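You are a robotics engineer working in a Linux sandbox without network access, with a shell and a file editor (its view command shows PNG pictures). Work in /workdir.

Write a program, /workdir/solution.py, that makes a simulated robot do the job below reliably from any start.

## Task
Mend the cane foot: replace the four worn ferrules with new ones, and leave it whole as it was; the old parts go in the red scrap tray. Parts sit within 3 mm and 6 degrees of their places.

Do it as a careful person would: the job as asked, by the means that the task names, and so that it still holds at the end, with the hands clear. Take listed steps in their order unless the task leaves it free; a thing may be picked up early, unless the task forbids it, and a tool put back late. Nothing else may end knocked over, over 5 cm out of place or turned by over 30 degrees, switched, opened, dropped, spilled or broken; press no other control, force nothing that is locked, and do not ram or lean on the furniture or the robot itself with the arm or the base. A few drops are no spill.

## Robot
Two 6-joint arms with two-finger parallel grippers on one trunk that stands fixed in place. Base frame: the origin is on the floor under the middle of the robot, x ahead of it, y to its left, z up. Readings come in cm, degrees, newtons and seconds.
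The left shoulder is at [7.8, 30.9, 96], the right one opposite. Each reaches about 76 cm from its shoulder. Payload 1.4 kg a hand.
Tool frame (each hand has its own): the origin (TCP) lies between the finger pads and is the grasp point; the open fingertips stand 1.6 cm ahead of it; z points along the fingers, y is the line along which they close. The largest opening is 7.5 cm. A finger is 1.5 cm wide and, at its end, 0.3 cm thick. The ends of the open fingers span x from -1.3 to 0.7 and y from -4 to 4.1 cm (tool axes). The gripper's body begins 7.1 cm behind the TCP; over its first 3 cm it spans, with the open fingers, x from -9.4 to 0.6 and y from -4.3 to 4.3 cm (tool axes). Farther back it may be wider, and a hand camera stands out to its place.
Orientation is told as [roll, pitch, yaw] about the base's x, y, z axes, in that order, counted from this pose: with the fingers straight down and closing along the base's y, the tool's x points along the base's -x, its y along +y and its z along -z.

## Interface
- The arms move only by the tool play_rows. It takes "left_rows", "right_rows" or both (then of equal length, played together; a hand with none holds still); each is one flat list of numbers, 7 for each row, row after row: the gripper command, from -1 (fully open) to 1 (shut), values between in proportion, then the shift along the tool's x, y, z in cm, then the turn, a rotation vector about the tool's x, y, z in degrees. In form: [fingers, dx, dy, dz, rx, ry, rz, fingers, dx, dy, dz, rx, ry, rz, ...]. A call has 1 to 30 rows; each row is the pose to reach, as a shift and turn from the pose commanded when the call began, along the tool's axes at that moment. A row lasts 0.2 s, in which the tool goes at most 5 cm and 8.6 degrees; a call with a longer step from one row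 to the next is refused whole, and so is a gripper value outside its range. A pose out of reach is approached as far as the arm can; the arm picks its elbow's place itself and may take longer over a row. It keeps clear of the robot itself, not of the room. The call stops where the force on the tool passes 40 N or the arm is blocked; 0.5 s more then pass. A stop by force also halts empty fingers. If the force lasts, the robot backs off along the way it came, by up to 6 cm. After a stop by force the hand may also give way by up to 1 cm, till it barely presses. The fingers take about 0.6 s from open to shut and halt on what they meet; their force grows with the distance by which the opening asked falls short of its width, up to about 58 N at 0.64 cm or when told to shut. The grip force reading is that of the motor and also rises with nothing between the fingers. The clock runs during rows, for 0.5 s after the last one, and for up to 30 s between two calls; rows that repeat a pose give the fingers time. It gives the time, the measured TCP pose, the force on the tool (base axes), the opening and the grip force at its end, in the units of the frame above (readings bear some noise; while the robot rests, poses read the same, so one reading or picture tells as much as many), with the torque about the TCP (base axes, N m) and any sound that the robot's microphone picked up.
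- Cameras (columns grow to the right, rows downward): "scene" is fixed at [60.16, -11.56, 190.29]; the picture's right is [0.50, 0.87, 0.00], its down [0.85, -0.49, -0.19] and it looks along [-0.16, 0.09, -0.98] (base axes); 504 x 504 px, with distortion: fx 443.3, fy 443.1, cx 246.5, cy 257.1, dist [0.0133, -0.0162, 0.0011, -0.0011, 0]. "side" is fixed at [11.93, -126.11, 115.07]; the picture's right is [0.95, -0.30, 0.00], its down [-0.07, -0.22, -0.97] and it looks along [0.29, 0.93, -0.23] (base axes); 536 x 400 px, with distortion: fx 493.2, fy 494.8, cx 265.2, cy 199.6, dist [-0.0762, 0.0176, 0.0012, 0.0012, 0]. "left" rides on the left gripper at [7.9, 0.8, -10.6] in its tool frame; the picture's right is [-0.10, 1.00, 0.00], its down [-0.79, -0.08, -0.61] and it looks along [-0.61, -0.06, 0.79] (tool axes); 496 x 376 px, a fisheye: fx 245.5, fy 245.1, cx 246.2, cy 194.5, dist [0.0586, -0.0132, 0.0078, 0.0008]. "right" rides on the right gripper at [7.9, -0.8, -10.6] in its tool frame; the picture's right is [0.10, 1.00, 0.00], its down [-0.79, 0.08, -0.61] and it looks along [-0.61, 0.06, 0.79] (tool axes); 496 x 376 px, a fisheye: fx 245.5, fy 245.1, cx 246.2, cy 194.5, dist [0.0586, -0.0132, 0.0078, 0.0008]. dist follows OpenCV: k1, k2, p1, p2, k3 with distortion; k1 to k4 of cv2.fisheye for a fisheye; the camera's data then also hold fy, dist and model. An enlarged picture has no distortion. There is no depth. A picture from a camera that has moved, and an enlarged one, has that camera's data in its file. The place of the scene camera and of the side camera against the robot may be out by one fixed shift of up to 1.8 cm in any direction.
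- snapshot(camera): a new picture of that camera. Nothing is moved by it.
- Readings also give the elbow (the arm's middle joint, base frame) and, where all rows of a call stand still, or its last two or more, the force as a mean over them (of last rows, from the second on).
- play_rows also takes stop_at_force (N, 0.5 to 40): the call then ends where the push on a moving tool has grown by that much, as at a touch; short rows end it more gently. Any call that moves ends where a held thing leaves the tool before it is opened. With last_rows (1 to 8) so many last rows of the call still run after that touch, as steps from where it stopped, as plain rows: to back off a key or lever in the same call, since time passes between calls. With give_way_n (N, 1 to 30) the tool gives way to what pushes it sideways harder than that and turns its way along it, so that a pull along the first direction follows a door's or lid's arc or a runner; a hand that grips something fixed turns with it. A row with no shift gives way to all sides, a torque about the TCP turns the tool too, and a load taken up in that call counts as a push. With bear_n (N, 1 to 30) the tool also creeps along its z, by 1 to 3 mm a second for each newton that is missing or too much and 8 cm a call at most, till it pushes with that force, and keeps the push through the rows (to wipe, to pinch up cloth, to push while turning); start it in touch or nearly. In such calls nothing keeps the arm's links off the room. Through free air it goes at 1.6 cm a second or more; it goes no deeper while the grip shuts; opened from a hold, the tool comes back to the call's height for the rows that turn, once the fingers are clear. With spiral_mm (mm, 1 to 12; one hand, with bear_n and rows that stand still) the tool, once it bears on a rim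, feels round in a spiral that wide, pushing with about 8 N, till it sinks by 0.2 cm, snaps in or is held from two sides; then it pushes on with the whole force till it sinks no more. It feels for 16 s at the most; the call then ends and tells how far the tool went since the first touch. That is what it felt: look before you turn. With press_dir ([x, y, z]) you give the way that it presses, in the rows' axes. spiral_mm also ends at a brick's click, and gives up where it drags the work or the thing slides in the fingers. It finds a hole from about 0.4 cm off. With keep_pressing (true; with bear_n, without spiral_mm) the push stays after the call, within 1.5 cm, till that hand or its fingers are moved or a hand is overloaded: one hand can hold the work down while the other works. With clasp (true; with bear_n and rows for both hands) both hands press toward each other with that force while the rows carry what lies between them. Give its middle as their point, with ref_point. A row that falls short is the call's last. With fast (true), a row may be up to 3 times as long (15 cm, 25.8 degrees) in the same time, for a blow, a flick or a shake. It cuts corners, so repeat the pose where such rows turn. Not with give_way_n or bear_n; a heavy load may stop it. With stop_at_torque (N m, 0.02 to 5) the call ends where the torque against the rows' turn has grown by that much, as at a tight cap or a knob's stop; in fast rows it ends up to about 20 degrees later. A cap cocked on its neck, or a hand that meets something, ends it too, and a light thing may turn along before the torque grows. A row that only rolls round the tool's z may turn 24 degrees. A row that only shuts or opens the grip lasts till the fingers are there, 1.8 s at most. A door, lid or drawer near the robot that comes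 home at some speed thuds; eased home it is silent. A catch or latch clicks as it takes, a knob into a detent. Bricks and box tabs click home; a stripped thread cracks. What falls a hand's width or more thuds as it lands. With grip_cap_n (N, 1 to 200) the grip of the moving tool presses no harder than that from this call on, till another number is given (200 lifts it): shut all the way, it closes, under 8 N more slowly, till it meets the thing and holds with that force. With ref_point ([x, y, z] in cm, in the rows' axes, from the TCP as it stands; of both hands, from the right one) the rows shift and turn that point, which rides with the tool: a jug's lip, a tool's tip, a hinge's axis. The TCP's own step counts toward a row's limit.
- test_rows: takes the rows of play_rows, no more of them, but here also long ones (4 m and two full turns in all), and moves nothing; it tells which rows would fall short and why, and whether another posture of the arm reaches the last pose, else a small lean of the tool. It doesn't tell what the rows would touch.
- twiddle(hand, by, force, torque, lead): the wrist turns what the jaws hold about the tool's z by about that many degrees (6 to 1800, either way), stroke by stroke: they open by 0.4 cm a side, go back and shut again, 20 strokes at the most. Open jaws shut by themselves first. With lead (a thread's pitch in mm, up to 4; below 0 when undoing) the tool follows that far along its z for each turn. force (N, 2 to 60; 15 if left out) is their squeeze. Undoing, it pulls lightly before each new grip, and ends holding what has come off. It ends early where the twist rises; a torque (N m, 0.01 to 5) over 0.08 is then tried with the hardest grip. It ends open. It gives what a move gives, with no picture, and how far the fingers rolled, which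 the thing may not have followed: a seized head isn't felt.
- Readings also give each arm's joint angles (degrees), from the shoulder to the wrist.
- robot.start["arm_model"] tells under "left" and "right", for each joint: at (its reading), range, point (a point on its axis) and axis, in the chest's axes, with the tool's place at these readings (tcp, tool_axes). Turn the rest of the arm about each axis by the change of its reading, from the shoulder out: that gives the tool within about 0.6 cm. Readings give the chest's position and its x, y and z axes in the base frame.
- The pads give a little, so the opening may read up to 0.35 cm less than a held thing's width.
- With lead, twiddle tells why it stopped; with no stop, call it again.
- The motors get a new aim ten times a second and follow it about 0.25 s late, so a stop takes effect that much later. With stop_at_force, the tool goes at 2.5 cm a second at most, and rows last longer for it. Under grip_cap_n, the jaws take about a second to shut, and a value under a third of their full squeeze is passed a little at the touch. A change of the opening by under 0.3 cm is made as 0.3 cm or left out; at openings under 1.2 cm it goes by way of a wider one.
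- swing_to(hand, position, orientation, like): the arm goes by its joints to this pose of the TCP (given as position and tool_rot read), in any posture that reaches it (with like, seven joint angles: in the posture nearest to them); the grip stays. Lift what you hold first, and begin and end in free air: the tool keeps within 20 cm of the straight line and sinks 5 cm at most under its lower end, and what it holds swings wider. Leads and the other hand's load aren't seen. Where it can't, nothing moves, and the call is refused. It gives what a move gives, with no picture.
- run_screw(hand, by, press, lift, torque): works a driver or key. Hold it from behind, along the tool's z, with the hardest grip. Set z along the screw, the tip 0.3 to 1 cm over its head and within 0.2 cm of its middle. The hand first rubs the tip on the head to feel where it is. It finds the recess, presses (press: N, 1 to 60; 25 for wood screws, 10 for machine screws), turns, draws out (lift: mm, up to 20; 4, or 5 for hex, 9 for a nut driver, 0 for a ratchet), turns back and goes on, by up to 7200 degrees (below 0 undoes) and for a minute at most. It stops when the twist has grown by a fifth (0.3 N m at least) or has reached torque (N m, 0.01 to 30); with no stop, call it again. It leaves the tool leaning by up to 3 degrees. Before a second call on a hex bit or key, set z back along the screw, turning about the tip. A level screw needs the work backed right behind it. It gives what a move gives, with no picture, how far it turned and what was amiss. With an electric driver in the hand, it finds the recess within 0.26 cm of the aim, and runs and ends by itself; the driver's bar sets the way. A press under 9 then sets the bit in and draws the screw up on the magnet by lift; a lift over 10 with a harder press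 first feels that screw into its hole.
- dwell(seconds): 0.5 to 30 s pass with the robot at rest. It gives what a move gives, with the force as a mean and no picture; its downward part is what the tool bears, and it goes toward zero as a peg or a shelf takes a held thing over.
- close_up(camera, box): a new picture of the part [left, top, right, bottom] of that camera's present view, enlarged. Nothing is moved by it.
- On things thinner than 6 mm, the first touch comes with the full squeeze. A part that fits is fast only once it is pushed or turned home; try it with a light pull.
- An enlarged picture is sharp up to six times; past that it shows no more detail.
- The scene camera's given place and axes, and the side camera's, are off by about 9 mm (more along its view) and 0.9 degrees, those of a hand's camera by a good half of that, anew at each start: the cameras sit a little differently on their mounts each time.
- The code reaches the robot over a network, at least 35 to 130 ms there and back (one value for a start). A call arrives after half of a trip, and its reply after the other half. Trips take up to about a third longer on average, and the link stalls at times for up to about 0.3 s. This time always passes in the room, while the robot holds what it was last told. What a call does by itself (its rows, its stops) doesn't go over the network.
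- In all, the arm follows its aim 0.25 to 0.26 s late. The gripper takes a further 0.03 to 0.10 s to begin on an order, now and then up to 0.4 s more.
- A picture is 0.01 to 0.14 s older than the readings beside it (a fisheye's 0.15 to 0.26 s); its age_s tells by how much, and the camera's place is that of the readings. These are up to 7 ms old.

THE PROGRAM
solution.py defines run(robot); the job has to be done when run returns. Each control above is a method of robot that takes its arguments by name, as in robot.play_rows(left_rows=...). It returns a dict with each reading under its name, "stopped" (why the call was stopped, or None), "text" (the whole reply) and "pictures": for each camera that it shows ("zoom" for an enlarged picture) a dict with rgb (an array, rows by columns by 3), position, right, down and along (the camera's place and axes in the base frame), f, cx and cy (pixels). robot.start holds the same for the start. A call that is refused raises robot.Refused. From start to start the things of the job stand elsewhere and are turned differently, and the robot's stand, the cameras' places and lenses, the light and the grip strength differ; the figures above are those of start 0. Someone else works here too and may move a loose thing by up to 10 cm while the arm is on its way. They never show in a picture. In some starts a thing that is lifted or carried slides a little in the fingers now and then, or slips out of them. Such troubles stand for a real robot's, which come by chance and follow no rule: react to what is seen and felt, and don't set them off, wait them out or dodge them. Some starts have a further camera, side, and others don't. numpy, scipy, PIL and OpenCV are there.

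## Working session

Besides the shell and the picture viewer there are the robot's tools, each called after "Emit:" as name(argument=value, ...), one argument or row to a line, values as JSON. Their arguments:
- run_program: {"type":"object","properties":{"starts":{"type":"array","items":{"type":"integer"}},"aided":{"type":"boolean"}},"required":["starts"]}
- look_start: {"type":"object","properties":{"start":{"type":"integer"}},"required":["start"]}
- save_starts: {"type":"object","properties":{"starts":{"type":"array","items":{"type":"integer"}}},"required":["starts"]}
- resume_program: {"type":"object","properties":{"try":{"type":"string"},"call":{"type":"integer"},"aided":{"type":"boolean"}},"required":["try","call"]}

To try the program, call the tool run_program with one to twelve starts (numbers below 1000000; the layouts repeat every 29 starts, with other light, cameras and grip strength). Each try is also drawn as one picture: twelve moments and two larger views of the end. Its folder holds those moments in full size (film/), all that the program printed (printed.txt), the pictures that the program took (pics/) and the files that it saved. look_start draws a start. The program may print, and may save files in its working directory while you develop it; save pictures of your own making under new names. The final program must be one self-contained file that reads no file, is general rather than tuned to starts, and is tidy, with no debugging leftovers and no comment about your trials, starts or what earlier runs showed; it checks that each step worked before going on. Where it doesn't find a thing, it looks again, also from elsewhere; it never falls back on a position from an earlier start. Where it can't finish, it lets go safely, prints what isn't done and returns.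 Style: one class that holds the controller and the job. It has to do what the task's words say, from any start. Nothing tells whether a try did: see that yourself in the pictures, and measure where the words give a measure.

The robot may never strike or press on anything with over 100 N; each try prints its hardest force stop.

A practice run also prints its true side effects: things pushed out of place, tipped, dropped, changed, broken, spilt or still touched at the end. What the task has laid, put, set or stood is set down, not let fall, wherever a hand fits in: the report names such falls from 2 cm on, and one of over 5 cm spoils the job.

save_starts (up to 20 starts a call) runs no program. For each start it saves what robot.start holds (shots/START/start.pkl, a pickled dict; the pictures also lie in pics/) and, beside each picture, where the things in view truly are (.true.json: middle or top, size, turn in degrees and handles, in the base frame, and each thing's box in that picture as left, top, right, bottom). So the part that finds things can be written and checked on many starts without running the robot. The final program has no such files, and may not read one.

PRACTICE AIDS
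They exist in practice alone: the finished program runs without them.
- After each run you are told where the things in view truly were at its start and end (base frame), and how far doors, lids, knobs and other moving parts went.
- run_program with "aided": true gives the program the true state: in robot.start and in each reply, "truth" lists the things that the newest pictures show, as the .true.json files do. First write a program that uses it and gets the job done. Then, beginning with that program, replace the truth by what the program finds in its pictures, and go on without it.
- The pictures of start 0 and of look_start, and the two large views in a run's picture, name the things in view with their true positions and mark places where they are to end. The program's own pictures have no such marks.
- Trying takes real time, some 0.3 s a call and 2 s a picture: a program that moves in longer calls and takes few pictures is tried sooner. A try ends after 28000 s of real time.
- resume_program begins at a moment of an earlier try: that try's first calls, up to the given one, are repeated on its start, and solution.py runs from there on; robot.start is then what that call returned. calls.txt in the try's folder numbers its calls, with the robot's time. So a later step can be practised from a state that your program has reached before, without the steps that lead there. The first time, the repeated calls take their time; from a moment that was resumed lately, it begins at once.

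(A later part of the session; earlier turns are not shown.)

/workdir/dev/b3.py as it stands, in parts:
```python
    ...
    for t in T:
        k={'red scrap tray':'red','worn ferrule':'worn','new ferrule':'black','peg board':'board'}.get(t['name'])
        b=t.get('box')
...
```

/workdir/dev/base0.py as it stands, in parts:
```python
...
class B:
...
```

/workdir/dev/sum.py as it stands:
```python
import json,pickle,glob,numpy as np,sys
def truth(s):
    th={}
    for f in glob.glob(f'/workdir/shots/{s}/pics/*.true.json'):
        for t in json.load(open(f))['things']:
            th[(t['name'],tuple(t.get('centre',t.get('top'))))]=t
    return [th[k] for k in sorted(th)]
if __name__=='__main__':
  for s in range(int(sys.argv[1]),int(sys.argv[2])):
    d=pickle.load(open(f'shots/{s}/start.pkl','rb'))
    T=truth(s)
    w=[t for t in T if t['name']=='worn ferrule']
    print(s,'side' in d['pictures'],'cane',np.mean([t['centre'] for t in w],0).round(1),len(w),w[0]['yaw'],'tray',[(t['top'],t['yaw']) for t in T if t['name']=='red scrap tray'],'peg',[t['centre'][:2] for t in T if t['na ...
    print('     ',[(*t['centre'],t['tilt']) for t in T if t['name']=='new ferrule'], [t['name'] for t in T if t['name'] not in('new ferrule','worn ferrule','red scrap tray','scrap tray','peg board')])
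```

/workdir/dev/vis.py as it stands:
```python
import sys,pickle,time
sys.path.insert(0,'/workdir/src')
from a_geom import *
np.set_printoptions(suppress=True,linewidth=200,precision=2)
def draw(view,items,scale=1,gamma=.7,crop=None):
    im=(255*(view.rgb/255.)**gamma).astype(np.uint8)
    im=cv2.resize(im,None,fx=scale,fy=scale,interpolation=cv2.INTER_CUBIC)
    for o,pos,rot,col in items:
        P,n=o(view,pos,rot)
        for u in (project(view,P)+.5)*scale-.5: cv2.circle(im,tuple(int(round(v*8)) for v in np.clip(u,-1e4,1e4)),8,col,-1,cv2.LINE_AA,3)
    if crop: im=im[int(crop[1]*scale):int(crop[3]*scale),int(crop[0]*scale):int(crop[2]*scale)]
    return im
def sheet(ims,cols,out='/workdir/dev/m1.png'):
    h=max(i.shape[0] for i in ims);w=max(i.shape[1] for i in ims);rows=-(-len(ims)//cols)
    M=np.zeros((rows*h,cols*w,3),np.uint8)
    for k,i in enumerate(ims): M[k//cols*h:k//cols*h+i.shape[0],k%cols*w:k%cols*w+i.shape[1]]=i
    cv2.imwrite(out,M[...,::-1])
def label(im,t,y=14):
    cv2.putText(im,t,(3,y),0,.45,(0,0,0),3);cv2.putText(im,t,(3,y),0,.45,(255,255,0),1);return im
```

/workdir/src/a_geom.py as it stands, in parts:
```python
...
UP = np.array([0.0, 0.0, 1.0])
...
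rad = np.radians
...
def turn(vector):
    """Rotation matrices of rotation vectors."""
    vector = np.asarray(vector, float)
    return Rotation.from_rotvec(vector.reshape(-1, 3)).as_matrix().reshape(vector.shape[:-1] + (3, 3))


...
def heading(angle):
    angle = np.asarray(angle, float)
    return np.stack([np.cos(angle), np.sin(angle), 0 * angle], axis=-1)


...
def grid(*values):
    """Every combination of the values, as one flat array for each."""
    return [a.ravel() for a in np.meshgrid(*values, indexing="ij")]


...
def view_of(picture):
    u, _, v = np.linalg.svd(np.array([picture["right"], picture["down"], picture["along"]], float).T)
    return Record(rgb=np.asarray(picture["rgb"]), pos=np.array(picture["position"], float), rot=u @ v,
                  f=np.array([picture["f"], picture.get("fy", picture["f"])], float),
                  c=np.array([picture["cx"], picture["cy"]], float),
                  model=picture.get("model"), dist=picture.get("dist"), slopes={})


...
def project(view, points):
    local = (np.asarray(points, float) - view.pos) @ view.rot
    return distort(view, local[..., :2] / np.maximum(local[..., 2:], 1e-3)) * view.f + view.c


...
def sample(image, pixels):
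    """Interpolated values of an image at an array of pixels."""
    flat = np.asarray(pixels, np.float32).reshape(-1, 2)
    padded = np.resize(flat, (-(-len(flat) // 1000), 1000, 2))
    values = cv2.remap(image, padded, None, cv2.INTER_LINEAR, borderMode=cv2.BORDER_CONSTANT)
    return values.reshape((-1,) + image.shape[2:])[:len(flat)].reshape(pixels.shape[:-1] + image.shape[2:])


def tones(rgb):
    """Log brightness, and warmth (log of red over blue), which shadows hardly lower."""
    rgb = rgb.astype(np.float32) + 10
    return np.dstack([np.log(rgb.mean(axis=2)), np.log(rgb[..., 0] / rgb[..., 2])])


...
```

View /workdir/dev/m1.png

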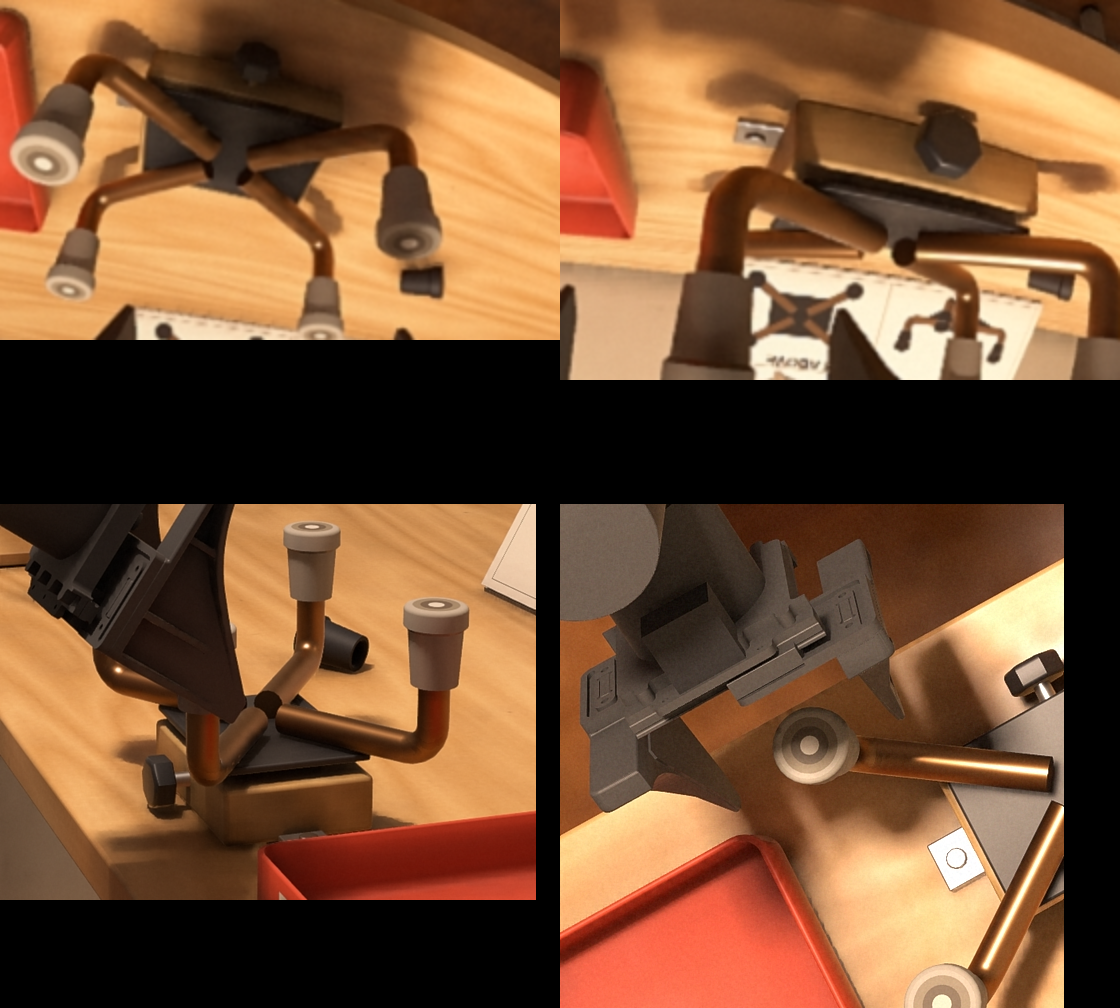

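```bash
cd /workdir/dev; sed -i "s/'red scrap tray':'red'/'scrap tray':'red'/" b3.py; python b3.py | tail -6; python - <<'E'
import json
T=json.load(open('/workdir/shots/0/pics/000_scene.true.json'))
print([k for k in T]); print([t for t in T['things'] if 'tray' in t['name'] or 'worn' in t['name']][:4])
E
```

```text
wood 37 [4.6  4.76 4.96 5.17 5.26 0.23 0.29 0.34 0.38 0.39 0.33 0.41 0.5  0.53 0.54]
red 27 [4.34 4.46 4.74 5.04 5.12 0.15 0.59 0.82 0.97 1.   0.15 0.23 0.28 0.37 0.42]
worn 158 [3.98 4.25 4.96 5.28 5.38 0.06 0.11 0.17 0.23 0.29 0.13 0.14 0.2  0.27 0.36]
black 159 [3.26 3.74 4.06 4.34 4.46 0.07 0.1  0.14 0.18 0.24 0.01 0.06 0.11 0.16 0.21]
floor 37 [3.26 3.41 4.04 4.31 4.4  0.24 0.31 0.48 0.54 0.57 0.25 0.27 0.47 0.61 0.63]
board 38 [4.36 4.42 4.63 4.82 4.91 0.36 0.37 0.41 0.44 0.45 0.47 0.5  0.57 0.6  0.61]
['time_s', 'things']
[{'name': 'worn ferrule', 'centre': [42.5, -14.5, 84.4], 'size': [3.2, 3.2, 4.0], 'yaw': -90.0, 'tilt': 0, 'foot_top_z': [82.4, 86.4], 'box': [202, 276, 216, 290]}, {'name': 'worn ferrule', 'centre': [54.5, -14.5, 84.4], 'size': [3.2, 3.2, 4.0], 'yaw': -90.0, 'tilt': 0, 'foot_top_z': [82.4, 86.4], 'box': [227, 320, 241, 335]}, {'name': 'worn ferrule', 'centre': [42.5, -31.5, 84.4], 'size': [3.2, 3.2, 4.0], 'yaw': -90.0, 'tilt': 0, 'foot_top_z': [82.4, 86.4], 'box': [138, 311, 153, 326]}, {'name': 'worn ferrule', 'centre': [54.5, -31.5, 84.4], 'size': [3.2, 3.2, 4.0], 'yaw': -90.0, 'tilt': 0, 'foot_top_z': [82.4, 86.4], 'box': [162, 357, 176, 372]}]
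```

```bash
cd /workdir; cat > src/c_scene.py <<'E'
from b_arm import *


# ---------------------------------------------------------------- finding things on the table

LEG_PLACES = np.array([[-6.0, -8.5, 0], [-6, 8.5, 0], [6, 8.5, 0], [6, -8.5, 0]])
TRAY_HALF, TRAY_HEIGHT = np.array([10.0, 7.5]), 3.5
BOARD_HALF, BOARD_HEIGHT = 6.25, 1.2
PEG_PLACES = np.array([[-3.0, -3, 0], [-3, 3, 0], [3, 3, 0], [3, -3, 0]])
CELL = 1 / 3                                # of the plan, a picture of the work area from straight above
PLAN_CORNER = np.array([-15.0, -100.0])
PLAN_XY = PLAN_CORNER + CELL * np.dstack(np.mgrid[:330, :600])


def plan_of(view, height):
    return sample(view.rgb, project(view, np.dstack([PLAN_XY, np.full(PLAN_XY.shape[:2], height)])))


def plan_value(plan, points):
    return sample(plan.astype(np.float32), (np.asarray(points)[..., :2] - PLAN_CORNER)[..., ::-1] / CELL)


def ring_mean(plan, inner, outer):
    radius = np.hypot(*np.mgrid[-12:13, -12:13]) * CELL
    ring = ((radius >= inner) & (radius <= outer)).astype(np.float32)
    return cv2.filter2D(plan.astype(np.float32), -1, ring / ring.sum())


def peaks(plan, count, apart):
    """The highest points of a plan, no two closer than apart, as x, y and value."""
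    plan, found = plan.copy(), []
    for _ in range(count):
        row, column = np.unravel_index(np.argmax(plan), plan.shape)
        found.append([*PLAN_XY[row, column], plan[row, column]])
        cv2.circle(plan, (int(column), int(row)), int(apart / CELL), -9.0, -1)
    return np.array(found)


def redness(rgb):
    """Above 0.25 on the tray, near zero on grey, below zero on wood."""
    logs = np.log(rgb.astype(np.float32) + 10)
    return logs[..., 0] - 2 * logs[..., 1] + logs[..., 2]


def rubber_spots(plan):
    """How much each place looks like a ferrule: a patch without colour among warm tones."""
    warmth = np.minimum(tones(plan)[..., 1], 0.9)
    return (ring_mean(warmth, 2.3, 3.3) - ring_mean(warmth, 0, 1.2)) * (ring_mean(plan.any(axis=2), 0, 2) > 0.99)


def guess_cane(view, height):
    """Four pale ferrule tops on the corners of the foot's rectangle: their places, and how clear the faintest is."""
    plan = plan_of(view, height)
    light = tones(plan)[..., 0]
    spots = rubber_spots(plan) + np.clip(0.5 * (ring_mean(light, 0, 1.2) - ring_mean(light, 2.3, 3.3)) + 0.1, -0.3, 0.15)
    tops = peaks(spots, 40, 2.5)[:, :2] @ [1, 1j]
    first, second = grid(tops, tops)
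    diagonal = np.linalg.norm(LEG_PLACES[0])
    corners = (first + second)[:, None] / 2 + (first - second)[:, None] / 2 * (LEG_PLACES @ [1, 1j, 0]) / (LEG_PLACES[0] @ [1, 1j, 0])
    corners = np.dstack([corners.real, corners.imag, 0 * corners.real + height])
    scale = np.abs(first - second) / (2 * diagonal)
    clearness = plan_value(spots, corners)
    score = np.where(np.abs(scale - 1) < 0.18, clearness.min(axis=1) + 0.3 * clearness.mean(axis=1), -9)
    best = int(np.argmax(score))
    return view.pos + (corners[best] - view.pos) / scale[best], float(clearness[best].min())


def fit_tray(view, table, middle, spread, yaws):
    """The tray's middle and yaw that best explain the red in a picture, and the share of its floor seen red."""
    red, warmth = redness(cv2.blur(view.rgb, (3, 3))), tones(view.rgb)[..., 1]
    evidence = np.clip((red - 0.18) / 0.15, -1, 1) * np.where(red > 0.18, 1, np.clip((warmth - 0.4) / 0.2, 0, 1))
    side = np.linspace(-1, 1, 9)
    rim = np.concatenate([np.c_[side, 0 * side + k] for k in (-1, 1)] + [np.c_[0 * side + k, side] for k in (-1, 1)])
    floor = np.c_[tuple(grid(side[1::2], side[1::2]))] * TRAY_HALF
    bands = [(rim * (TRAY_HALF + grow), weight) for grow, weight in ((-0.4, 1), (-1.2, 1), (0.4, -0.6), (1.4, -0.6))]
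    places = np.concatenate([floor] + [band for band, _ in bands]) @ [1, 1j]
    weights = np.concatenate([np.ones(len(floor))] + [np.full(len(band), weight) for band, weight in bands])
    rng = np.random.default_rng(0)
    tried = np.c_[middle[:2] + spread * rng.normal(size=(3000, 2)), rng.choice(yaws, 3000)]
    for width in (1.0, 0.5, 0.25, 0.1, 0.0):
        flat = (tried[:, :2] @ [1, 1j])[:, None] + np.exp(1j * tried[:, 2:]) * places
        seen = sample(evidence, project(view, np.dstack([flat.real, flat.imag, 0 * flat.real + table + TRAY_HEIGHT])))
        order = np.argsort(0.3 * np.linalg.norm(tried[:, :2] - middle[:2], axis=1) - seen @ weights)
        share = float(np.mean(seen[order[0], :len(floor)] > 0.5))
        tried = np.repeat(tried[order[:20]], 20, axis=0) + width * rng.normal(size=(400, 3)) * [1, 1, 0.1]
    return Record(pos=np.r_[tried[0, :2], table], yaw=tried[0, 2], share=share)


def find_board(view, table):
    """The peg board is wood on wood: it is told by its straight rim and its four pegs."""
    plan = plan_of(view, table + BOARD_HEIGHT)
    light, warmth = np.moveaxis(tones(plan), 2, 0)
    wood = cv2.erode(((warmth > 0.6) & (redness(plan) < 0.1)).astype(np.float32), np.ones((3, 3)))
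    smooth = cv2.GaussianBlur(light, (0, 0), 0.7)
    slope = np.dstack([cv2.Sobel(smooth, -1, 0, 1), cv2.Sobel(smooth, -1, 1, 0)]) / 8
    knobs = np.minimum(ring_mean(np.minimum(np.linalg.norm(slope, axis=2), 0.08) * wood, 0.3, 1.0), 0.04)
    offsets = CELL * np.dstack(np.mgrid[-32:33, -32:33]) @ [1, 1j]
    best = Record(score=-1.0)
    for yaw in rad(np.arange(0, 90, 4)):
        local, score = offsets * np.exp(-1j * yaw), 0
        for across, along, normal in ((local.real, local.imag, yaw), (local.imag, local.real, yaw + np.pi / 2)):
            edge = np.abs(slope @ heading(normal)[:2]) - np.abs(slope @ heading(normal + np.pi / 2)[:2])
            rim = (np.abs(np.abs(across) - BOARD_HALF - 0.1) < 0.35) & (np.abs(along) < BOARD_HALF)
            score = score + cv2.filter2D((np.clip(edge, -0.04, 0.04) * wood).astype(np.float32), -1, rim / rim.sum())
        pegs = np.min([cv2.warpAffine(knobs, np.c_[np.eye(2), -(turn(yaw * UP) @ peg)[1::-1] / CELL], knobs.shape[::-1])
                       for peg in PEG_PLACES], axis=0)
        x, y, value = peaks(score + pegs, 1, 1)[0]
        if value > best.score:
            best = Record(pos=np.array([x, y, table]), yaw=yaw, score=value)
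    return best
E
cat > dev/c1.py <<'E'
from vis import *
from c_scene import *
from sum import truth
import json
for s in range(40):
    d=pickle.load(open(f'/workdir/shots/{s}/start.pkl','rb'));v=view_of(d['pictures']['scene'])
    T=truth(s);t0=time.time()
    W=np.array([t['centre'] for t in T if t['name']=='worn ferrule'])
    tops,c=guess_cane(v,84.);sh=W.mean(0)+[0,0,2]-tops.mean(0)
    ok=np.linalg.norm(sh)<6
    if ok: v.pos+=sh
    t1=time.time()
    tr=[t for t in T if t['name']=='red scrap tray'][0]
    plan=plan_of(v,76.)
    pk=peaks(cv2.blur((redness(plan)>.25).astype(np.float32),(45,45)),1,10)[0]
    r=fit_tray(v,74,pk,2.5,rad(np.arange(0,180,3)));t2=time.time()
    b=find_board(v,74);t3=time.time();B=[t for t in T if t['name']=='peg board']
    sp=peaks(rubber_spots(plan_of(v,75.5)),14,2.8)
    N=np.array([t['centre'] for t in T if t['name']=='new ferrule'])
    D=np.linalg.norm(sp[:,None,:2]-N[:,:2],axis=2)
    far=np.linalg.norm(sp[:,:2]-W.mean(0)[:2],axis=1)>16
    print(s,'cane %.2f'%c,sh.round(1),'tray',(r.pos-tr['top'])[:2].round(1),round((np.degrees(r.yaw)-tr['yaw']+90)%180-90),'%.2f'%r.share,'board %.3f'%b.score,B and ((b.pos-B[0]['centre'])[:2].round(1),round((np.degrees(b.yaw)-B[0]['yaw']+45)%90-45)),'new',sp[D.min(1)<2.5,2],'false',sp[(D.min(1)>2.5)&far,2][:3])
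print(t1-t0,t2-t1,t3-t2)
E
cd dev; python c1.py
```

```text
0 cane 0.25 [-42.4 -29.5  20.9] tray [1.  2.6] 90 1.00 board 0.085 (array([1.4, 2.7]), -1) new [] false [0.82 0.56 0.52]
1 cane 0.32 [-0.5  0.9 -2.2] tray [0.3 0.2] -90 0.88 board 0.069 (array([-0.1, -1.8]), 1) new [0.51 0.49 0.36] false [0.95 0.49 0.45]
2 cane 0.44 [-1.  -1.6  4.4] tray [ 0.4 -0.4] -87 0.94 board 0.081 (array([-1.3,  1.7]), 0) new [0.47 0.46 0.43 0.38] false [0.46 0.37 0.36]
3 cane 0.14 [-3.7 -7.2 -9.2] tray [1.5 1.1] -90 1.00 board 0.090 (array([2.1, 1.7]), -1) new [0.61 0.54 0.51] false [0.59 0.42 0.41]
4 cane 0.50 [-0.4 -3.   6.1] tray [-1.1  0.4] -90 1.00 board 0.073 (array([-0.7,  0.4]), -1) new [0.56 0.55 0.53] false [0.45 0.43 0.41]
5 cane 0.31 [12.9  2.5 16.5] tray [-0.2  2.3] -90 1.00 board 0.087 (array([-0.3,  3. ]), 0) new [0.49] false [0.55 0.55 0.51]
6 cane 0.25 [ 2.7 -8.1 -5. ] tray [1.1 1.9] 89 1.00 board 0.080 (array([2.1, 2.1]), 1) new [0.44 0.42] false [0.71 0.47 0.46]
7 cane 0.40 [-0.1 -0.7 -2.8] tray [-0.   0.9] -89 1.00 board 0.093 (array([ 0., -1.]), 0) new [0.56 0.55 0.52 0.45] false [0.67 0.52 0.45]
8 cane 0.23 [18.1  3.  23.9] tray [-0.8 -0.7] -90 1.00 board 0.086 (array([-0.3,  1. ]), 0) new [0.57 0.52 0.51 0.5 ] false [0.41 0.38 0.33]
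9 cane 0.25 [ 6.5 30.   3.3] tray [-1.7  0.6] -89 0.94 board 0.087 [] new [0.56 0.51 0.47 0.44] false [0.62 0.53 0.41]
10 cane 0.25 [ 0.7 -0.1 -3. ] tray [0.7 0.2] 90 0.94 board 0.092 (array([ 0.8, -1.6]), 0) new [0.54 0.51 0.5  0.36] false [0.61 0.5  0.45]
11 cane 0.45 [ 0.3 -0.9  1.5] tray [-0.3 -0.2] -90 1.00 board 0.089 (array([0.3, 0.2]), 0) new [0.52 0.5  0.5  0.48] false [0.46 0.44 0.38]
12 cane 0.24 [-0.5 -0.4  1.5] tray [ 0.4 -0.2] 90 1.00 board 0.079 (array([0.8, 1.6]), 1) new [0.54 0.53] false [0.55 0.52 0.51]
13 cane 0.33 [-0.1 -2.   2.8] tray [ 1.  -0.6] -90 1.00 board 0.096 (array([-0.2,  2.8]), -1) new [0.57 0.57 0.52 0.5 ] false [0.39 0.36]
14 cane 0.22 [-34.9 -22.3   6.2] tray [ 1.7 -1.9] 89 1.00 board 0.095 (array([ 2.7, -0.7]), 0) new [0.47] false [0.53 0.51 0.48]
15 cane 0.46 [-0.8 -0.   0.5] tray [0.1 0.1] 90 1.00 board 0.059 (array([1.6, 2.8]), 7) new [0.57 0.56 0.54 0.45] false [0.48 0.44 0.4 ]
16 cane 0.48 [ 1.5 -0.3  1.1] tray [-0.2  0. ] -89 0.94 board 0.080 (array([-0.5, -0.1]), -1) new [0.53 0.51 0.48 0.43] false [0.79 0.48 0.4 ]
17 cane 0.47 [-3.  -0.6  1.5] tray [ 0.4 -0.1] 89 0.94 board 0.085 (array([0.4, 0.6]), 0) new [0.56 0.55 0.48 0.48] false [0.54 0.53 0.46]
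18 cane 0.49 [-1.8  0.2  2.4] tray [ 0.5 -0.4] -89 1.00 board 0.089 (array([-0.3,  0.5]), 2) new [0.61 0.58 0.51 0.43] false [0.52 0.42 0.42]
19 cane 0.49 [-1.  -2.9  0.6] tray [ 0.5 -0. ] -89 1.00 board 0.078 (array([-0.2,  0.5]), -4) new [0.51 0.48 0.48 0.47] false [0.52 0.45 0.38]
20 cane 0.18 [0.  5.3 5.3] tray [2.7 2.1] 89 0.62 board 0.074 (array([2.8, 1.8]), -7) new [] false [0.55 0.51 0.49]
21 cane 0.49 [-0.6 -0.1 -0.5] tray [0.2 0.2] -89 0.94 board 0.093 (array([ 0.3, -0.3]), 0) new [0.57 0.56 0.53 0.44] false [0.46 0.44 0.38]
22 cane 0.47 [-0.4 -0.5  1.1] tray [0.3 0.2] -89 0.94 board 0.083 (array([-0.3,  0.7]), 0) new [0.57 0.54 0.53 0.5 ] false [0.69 0.5  0.46]
23 cane 0.14 [24.5  9.5 -7.1] tray [-2.  -0.6] 89 1.00 board 0.090 (array([-0.3, -0.7]), 0) new [0.48 0.45 0.45] false [0.53 0.53 0.51]
24 cane 0.47 [ 0.1 -0.6  0.6] tray [ 0.4 -0.5] -88 1.00 board 0.069 (array([-0.1,  0.6]), 1) new [0.56 0.55 0.54 0.52] false [0.47 0.39 0.36]
25 cane 0.44 [ 2.2 -0.8  1. ] tray [-0.2  0.3] 89 1.00 board 0.077 (array([0.7, 0.8]), -2) new [0.51 0.5  0.5  0.5 ] false [0.88 0.53 0.41]
26 cane 0.24 [-0.6 -1.1 -3.3] tray [-0.1  1. ] 89 1.00 board 0.088 (array([ 0.4, -1.7]), -2) new [0.57 0.51 0.47] false [0.59 0.56 0.55]
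27 cane 0.36 [15.1  9.8 13.8] tray [ 3.2 -2.6] 90 0.94 board 0.085 (array([ 2.1, -2.4]), 2) new [] false [0.7  0.66 0.53]
28 cane 0.46 [0.4 3.5 3.8] tray [-0.2 -0.4] 89 1.00 board 0.079 (array([-0. ,  0.2]), 2) new [0.5  0.45 0.4  0.4 ] false [0.56 0.47 0.46]
29 cane 0.42 [-1.6 -0.9  1.1] tray [0.1 0.5] 90 1.00 board 0.081 (array([1.8, 0.4]), 1) new [0.57 0.51 0.5  0.46] false [0.7  0.62 0.57]
30 cane 0.52 [ 1.2 -1.5  2.4] tray [0.2 0.3] -89 1.00 board 0.084 (array([-0.1, -0.1]), 1) new [0.54 0.5  0.5  0.5 ] false [0.56 0.47 0.41]
31 cane 0.39 [23.8  8.7 10.7] tray [-0.3  0.4] 90 0.94 board 0.072 (array([-0.3,  1. ]), -2) new [0.57 0.53 0.49 0.46] false [0.56 0.45 0.41]
32 cane 0.29 [22.9  0.8 -7.8] tray [-2.2 -0.3] 88 1.00 board 0.087 (array([-0.9, -0.3]), -1) new [0.51 0.51 0.42 0.4 ] false [0.43 0.41 0.37]
33 cane 0.25 [ 1.1  2.1 -5.4] tray [-0.6 -0.2] -90 1.00 board 0.090 (array([ 2., -1.]), -1) new [0.53 0.53 0.47] false [0.74 0.5  0.48]
34 cane 0.44 [1.  0.4 3.4] tray [ 0.1 -0.4] 89 1.00 board 0.085 (array([1., 2.]), 0) new [0.49 0.4  0.39] false [0.54 0.45 0.39]
35 cane 0.35 [11.3  5.8 14.4] tray [-2.1 -3.3] 90 1.00 board 0.083 (array([-0.9, -3.3]), -3) new [] false [0.57 0.54 0.51]
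36 cane 0.20 [-0.7  3.1 -0.1] tray [ 0.  -0.8] 89 0.94 board 0.098 (array([0.3, 0.7]), 0) new [0.48 0.47 0.44 0.41] false [0.45 0.42 0.39]
37 cane 0.44 [-0.8 -0.4  4.2] tray [ 0.7 -1.1] 90 1.00 board 0.088 (array([0.7, 2. ]), 0) new [0.52 0.48 0.45] false [0.43 0.39 0.37]
38 cane 0.57 [ 1.2 -2.2  1.5] tray [0.2 0.5] 90 0.94 board 0.076 [] new [0.54 0.43] false [0.55 0.45 0.43]
39 cane 0.30 [-0.  -0.4 -2.6] tray [-0.2  0.5] 89 1.00 board 0.085 (array([ 0.8, -1.9]), -4) new [0.55 0.51 0.51 0.42] false [0.51 0.46 0.45]
0.06326961517333984 0.0843973159790039 0.6149284839630127
```

```bash
cd /workdir/dev; cat > c2.py <<'E'
from vis import *
from c_scene import *
from sum import truth
ims=[]
for s in range(40):
    d=pickle.load(open(f'/workdir/shots/{s}/start.pkl','rb'));v=view_of(d['pictures']['scene'])
    W=np.array([t['centre'] for t in truth(s) if t['name']=='worn ferrule']).mean(0)
    X,Y=np.meshgrid(np.arange(15,-15,-1/6),np.arange(15,-15,-1/6),indexing='ij')
    ims.append(label(sample(v.rgb,project(v,W+np.dstack([X,Y,0*X+2]))),str(s)))
sheet(ims,8)
E
python c2.py
```

```text
(no output)
```

View /workdir/dev/m1.png

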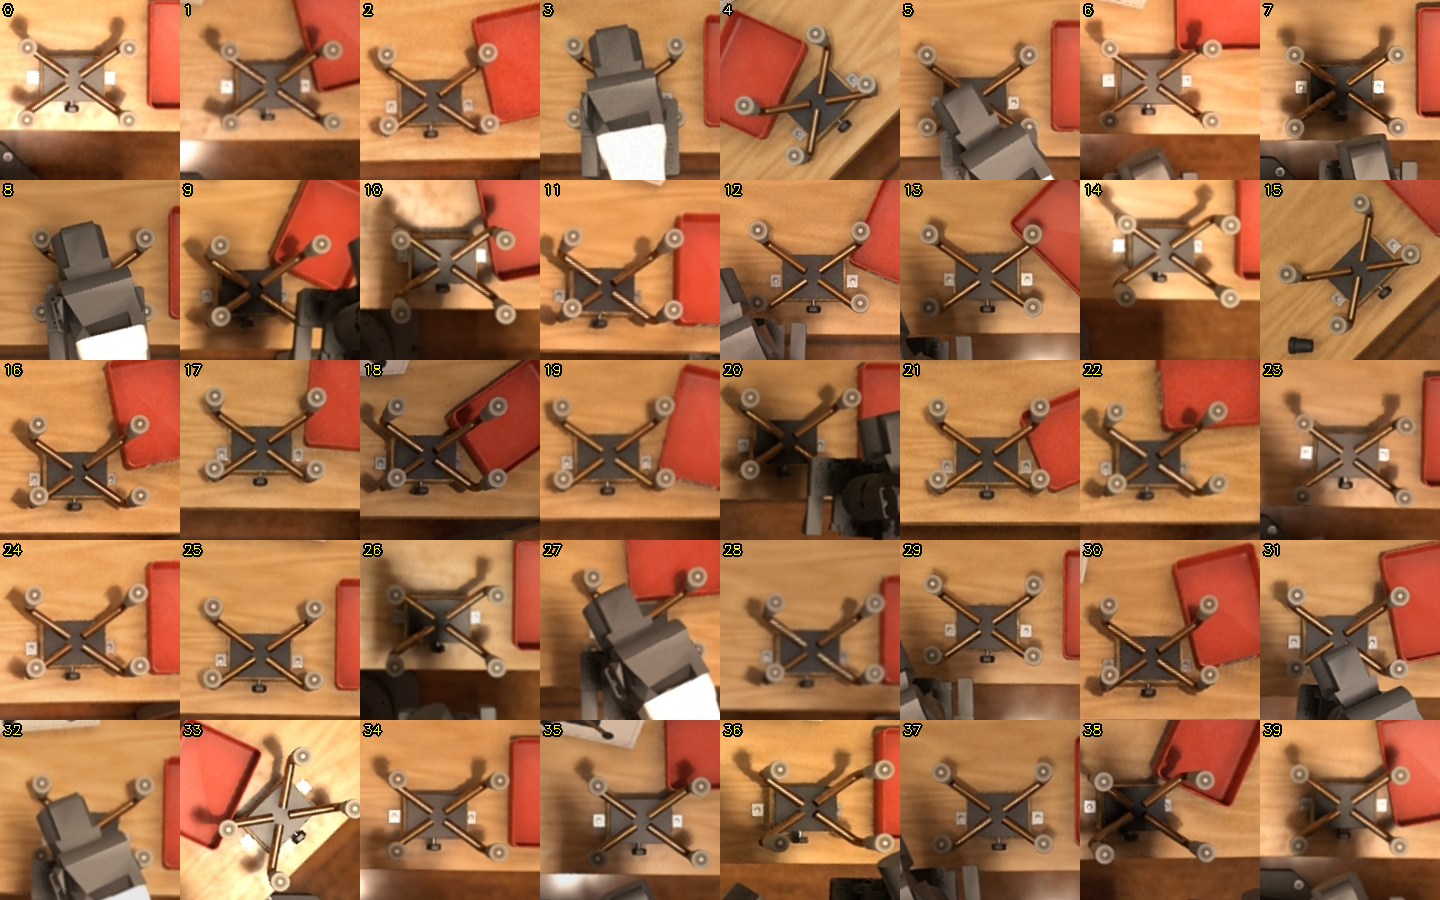

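```bash
cd /workdir; python - <<'E'
import re
s=open('src/c_scene.py').read()
a=s.index('def guess_cane');b=s.index('def fit_tray')
s=s[:a]+'''def shifted(plan, offset):
    """The plan's values at an offset from each place."""
    return cv2.warpAffine(plan, np.c_[np.eye(2), -offset[1::-1] / CELL], plan.shape[::-1])


def guess_cane(view, height):
    """The tops of four worn ferrules on the corners of the foot's rectangle, and how clear the faintest is.

    A worn top is a colourless bull's-eye: a bright dot, a dark ring and a pale rim."""
    plan = plan_of(view, height)
    light, warmth = np.moveaxis(tones(plan), 2, 0)
    ways = heading(rad(np.arange(0, 360, 45)))
    ring = np.array([shifted(light, 0.8 * way) for way in ways])
    rim = np.array([shifted(light, 1.25 * way) for way in ways])
    eyes = np.minimum(light - ring.max(axis=0), 0.15) + np.minimum(np.sort(rim - ring, axis=0)[2], 0.05)
    eyes -= np.maximum(ring_mean(warmth, 0, 1.3) - 0.5, 0) + np.maximum(ring.std(axis=0) - 0.06, 0)
    tops = peaks(eyes, 30, 2.5)[:, :2] @ [1, 1j]
    first, second = (ends[:, None] for ends in grid(tops, tops))
    shape = LEG_PLACES @ [1, 1j, 0]
    stretch = (first - second) / 2 / shape[0]
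    corners = (first + second) / 2 + stretch * shape
    corners = np.dstack([corners.real, corners.imag, np.full(corners.shape, height)])
    clearness = plan_value(cv2.dilate(eyes, np.ones((3, 3))), corners)
    score = np.where(np.abs(np.abs(stretch[:, 0]) - 1) < 0.18, clearness.min(axis=1) + clearness.mean(axis=1), -9)
    best = int(np.argmax(score))
    return view.pos + (corners[best] - view.pos) / np.abs(stretch[best]), float(clearness[best].min())


'''+s[b:]
s=s.replace('''np.min([cv2.warpAffine(knobs, np.c_[np.eye(2), -(turn(yaw * UP) @ peg)[1::-1] / CELL], knobs.shape[::-1])
                       for peg in PEG_PLACES], axis=0)''','np.min([shifted(knobs, turn(yaw * UP) @ peg) for peg in PEG_PLACES], axis=0)')
open('src/c_scene.py','w').write(s)
E
cd dev; sed -i 's/-tr\[.yaw.\]+90)%180-90/-tr["yaw"])%180-90/' c1.py; python c1.py
```

```text
0 cane 0.20 [-0.9 -1.9  0.1] tray [0.1 0.7] 0 1.00 board 0.086 (array([0.4, 0.4]), 1) new [0.56 0.52 0.51 0.42] false [0.46 0.45 0.43]
1 cane 0.20 [-0.5  1.6 -1.7] tray [0.3 0.5] 0 0.88 board 0.068 (array([-0.1, -1.1]), 1) new [0.5  0.49 0.37] false [0.96 0.49 0.45]
2 cane 0.20 [-0.5 -1.9  1. ] tray [-0.   0.6] 2 0.94 board 0.086 (array([-1.3,  0. ]), 0) new [0.47 0.46 0.43 0.38] false [0.72 0.46 0.37]
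3 cane 0.00 [ 45.4 -27.3   8.2] tray [1.5 1.1] 0 1.00 board 0.090 (array([2.1, 1.7]), -1) new [0.61 0.54 0.51] false [0.59 0.42 0.41]
4 cane 0.20 [ 0.8 -1.  -0. ] tray [-0.3 -0.6] 0 1.00 board 0.072 (array([ 0.3, -0.6]), -1) new [0.57 0.55 0.54 0.39] false [0.45 0.43 0.41]
5 cane 0.14 [ 0.1 -2.1  0.2] tray [-0.   0.2] 0 1.00 board 0.087 (array([0., 1.]), 0) new [0.56 0.55 0.49 0.49] false [0.5  0.46 0.41]
6 cane -0.00 [-0.8 -1.5  0.1] tray [0.3 0.4] 0 1.00 board 0.079 (array([1.1, 0.7]), 1) new [0.46 0.44 0.43] false [0.47 0.46 0.44]
7 cane 0.20 [ 0.2 -0.6  0.2] tray [0.1 0. ] 1 1.00 board 0.093 (array([-0.7,  0.3]), 0) new [0.56 0.54 0.52 0.45] false [0.53 0.45 0.43]
8 cane 0.08 [ 1.4  0.5 -3.1] tray [-0.1  0.6] 0 1.00 board 0.090 (array([ 0. , -0.3]), 0) new [0.57 0.52 0.51 0.49] false [0.42 0.32 0.31]
9 cane -0.00 [-32.5 -22.8  -4.3] tray [-1.7  0.6] 1 0.94 board 0.087 [] new [0.56 0.51 0.47 0.44] false [0.62 0.53 0.41]
10 cane 0.11 [ 0.4 -0.1 -3. ] tray [0.4 0.2] 0 0.94 board 0.092 (array([ 0.5, -1.6]), 0) new [0.54 0.5  0.5  0.36] false [0.61 0.49 0.45]
11 cane 0.20 [ 0.  -0.5  1.5] tray [-0.6  0.1] 0 1.00 board 0.089 (array([0. , 0.5]), 0) new [0.52 0.5  0.5  0.48] false [0.46 0.44 0.38]
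12 cane 0.17 [-0.2 -0.1 -1.8] tray [-0.3  0.3] 0 1.00 board 0.076 (array([-0.2, -0.8]), -3) new [0.56 0.52 0.51] false [0.52 0.45 0.44]
13 cane 0.12 [ 0.6 -1.3 -3. ] tray [0.1 0.3] 0 1.00 board 0.089 (array([-0.2, -0.2]), -1) new [0.57 0.56 0.51 0.5 ] false [0.4  0.37]
14 cane 0.09 [-1.8  0.7 -1.9] tray [ 0.3 -0.2] -1 1.00 board 0.094 (array([ 1. , -0.3]), 0) new [0.53 0.47] false [0.51 0.48 0.47]
15 cane 0.20 [-0.9  0.  -1.5] tray [-0.6 -0.3] 0 1.00 board 0.058 (array([2.3, 2.1]), 7) new [0.57 0.56 0.53 0.46] false [0.48 0.45 0.4 ]
16 cane 0.19 [ 1.6 -0.1 -0.2] tray [-0.6  0.7] 0 0.94 board 0.080 (array([-0.8, -0.1]), -1) new [0.53 0.52 0.47 0.44] false [0.84 0.48 0.41]
17 cane 0.20 [-2.8 -0.9 -0.7] tray [-0.6 -0. ] 0 0.94 board 0.085 (array([ 0.1, -0.7]), 0) new [0.56 0.55 0.49 0.48] false [0.87 0.53 0.46]
18 cane 0.20 [-1.6 -0.3  0.3] tray [-0.2  0.4] 0 1.00 board 0.092 (array([0.7, 0.2]), 2) new [0.61 0.58 0.51 0.42] false [0.53 0.43 0.42]
19 cane 0.20 [-1.1 -2.7 -0.6] tray [-0.   0.5] 1 1.00 board 0.080 (array([-0.9,  0.2]), -4) new [0.51 0.48 0.47 0.47] false [0.52 0.45 0.38]
20 cane -0.02 [ 35.6 -17.3  -1.7] tray [2.7 2.1] -1 0.62 board 0.074 (array([2.8, 1.8]), -7) new [] false [0.55 0.51 0.49]
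21 cane 0.20 [-1.5 -0.1  0.7] tray [-0.3  0.1] 1 0.94 board 0.091 (array([-0.3,  0.3]), 0) new [0.58 0.57 0.54 0.45] false [0.46 0.44 0.39]
22 cane 0.20 [-0.2 -0.7 -1. ] tray [-0.5  0.8] 0 0.94 board 0.083 (array([-0.7,  0. ]), 0) new [0.56 0.54 0.52 0.5 ] false [0.86 0.5  0.39]
23 cane 0.11 [ 1.8  0.5 -0.8] tray [-0.2  0.2] -1 1.00 board 0.092 (array([ 1.7, -0.7]), 0) new [0.48 0.45 0.45 0.42] false [0.53 0.53 0.51]
24 cane 0.20 [ 0.5 -0.7 -1.5] tray [0.2 0.5] 1 1.00 board 0.072 (array([-0.4, -0.1]), 1) new [0.56 0.56 0.54 0.52] false [0.47 0.4  0.36]
25 cane 0.20 [ 2.3 -1.2 -0.8] tray [-0.6  0.4] 0 1.00 board 0.076 (array([ 1. , -0.9]), 2) new [0.52 0.51 0.5  0.49] false [0.76 0.53 0.42]
26 cane 0.16 [ 0.2 -0.6  0.2] tray [0.1 0.4] 0 1.00 board 0.086 (array([1.8, 0.6]), -6) new [0.57 0.52 0.47] false [0.58 0.56 0.56]
27 cane -0.00 [ 48.3 -44.9  -6. ] tray [ 3.2 -2.6] 0 0.94 board 0.085 (array([ 2.1, -2.4]), 2) new [] false [0.7  0.66 0.53]
28 cane 0.20 [0.1 3.8 3.8] tray [-0.6 -0.1] 0 1.00 board 0.079 (array([-0.4,  0.5]), 2) new [0.5  0.44 0.41 0.4 ] false [0.56 0.46 0.4 ]
29 cane 0.19 [-2.2 -1.4  1.5] tray [-0.4 -0.1] 0 1.00 board 0.080 (array([1.4, 0.4]), -1) new [0.56 0.52 0.5  0.46] false [0.68 0.65 0.57]
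30 cane 0.20 [ 1.2 -1.7  0.7] tray [-0.6  0.7] 1 1.00 board 0.084 (array([-0.7, -0.8]), 1) new [0.54 0.51 0.5  0.5 ] false [0.55 0.48 0.41]
31 cane 0.20 [ 0.6 -0.9 -2.2] tray [-0.3  0.5] -1 0.94 board 0.075 (array([ 0.3, -0.7]), 0) new [0.57 0.54 0.49 0.44] false [0.56 0.45 0.42]
32 cane 0.16 [ 2.1  0.3 -0.7] tray [-0.4  0.2] -1 1.00 board 0.088 (array([ 1.1, -0.3]), -1) new [0.51 0.5  0.42 0.4 ] false [0.42 0.41 0.41]
33 cane 0.20 [ 1.4  2.8 -3.1] tray [ 0.1 -0.1] 0 1.00 board 0.087 (array([ 1.3, -0.3]), -1) new [0.53 0.53 0.47] false [0.52 0.5  0.48]
34 cane 0.20 [ 0.9 -0.4 -0.8] tray [-0.2  0.8] -1 1.00 board 0.087 (array([1. , 0.7]), 0) new [0.53 0.49 0.39 0.39] false [0.93 0.45 0.39]
35 cane 0.18 [ 1.9  2.9 -2.1] tray [-0.2  0.4] 0 1.00 board 0.082 (array([ 0.8, -0.9]), -3) new [0.56 0.53 0.52 0.38] false [0.71 0.49 0.44]
36 cane 0.09 [-0.6  2.8 -1.7] tray [0.  0.1] 0 0.94 board 0.098 (array([0.3, 0.3]), 0) new [0.49 0.48 0.43 0.41] false [0.6  0.45 0.42]
37 cane 0.20 [-0.3  0.2  0.2] tray [ 0.1 -0. ] 1 1.00 board 0.092 (array([-0.3, -0.3]), 0) new [0.5  0.46 0.45] false [0.43 0.39 0.37]
38 cane 0.20 [ 1.3 -2.2  1.1] tray [0.3 0.7] 0 0.94 board 0.076 [] new [0.54 0.43] false [0.55 0.44 0.42]
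39 cane 0.10 [0.2 0.1 1.5] tray [-0.   0.2] -1 1.00 board 0.088 (array([0.8, 1.1]), 0) new [0.56 0.52 0.52 0.43] false [0.46 0.45 0.41]
0.05950045585632324 0.09440803527832031 0.6730470657348633
```

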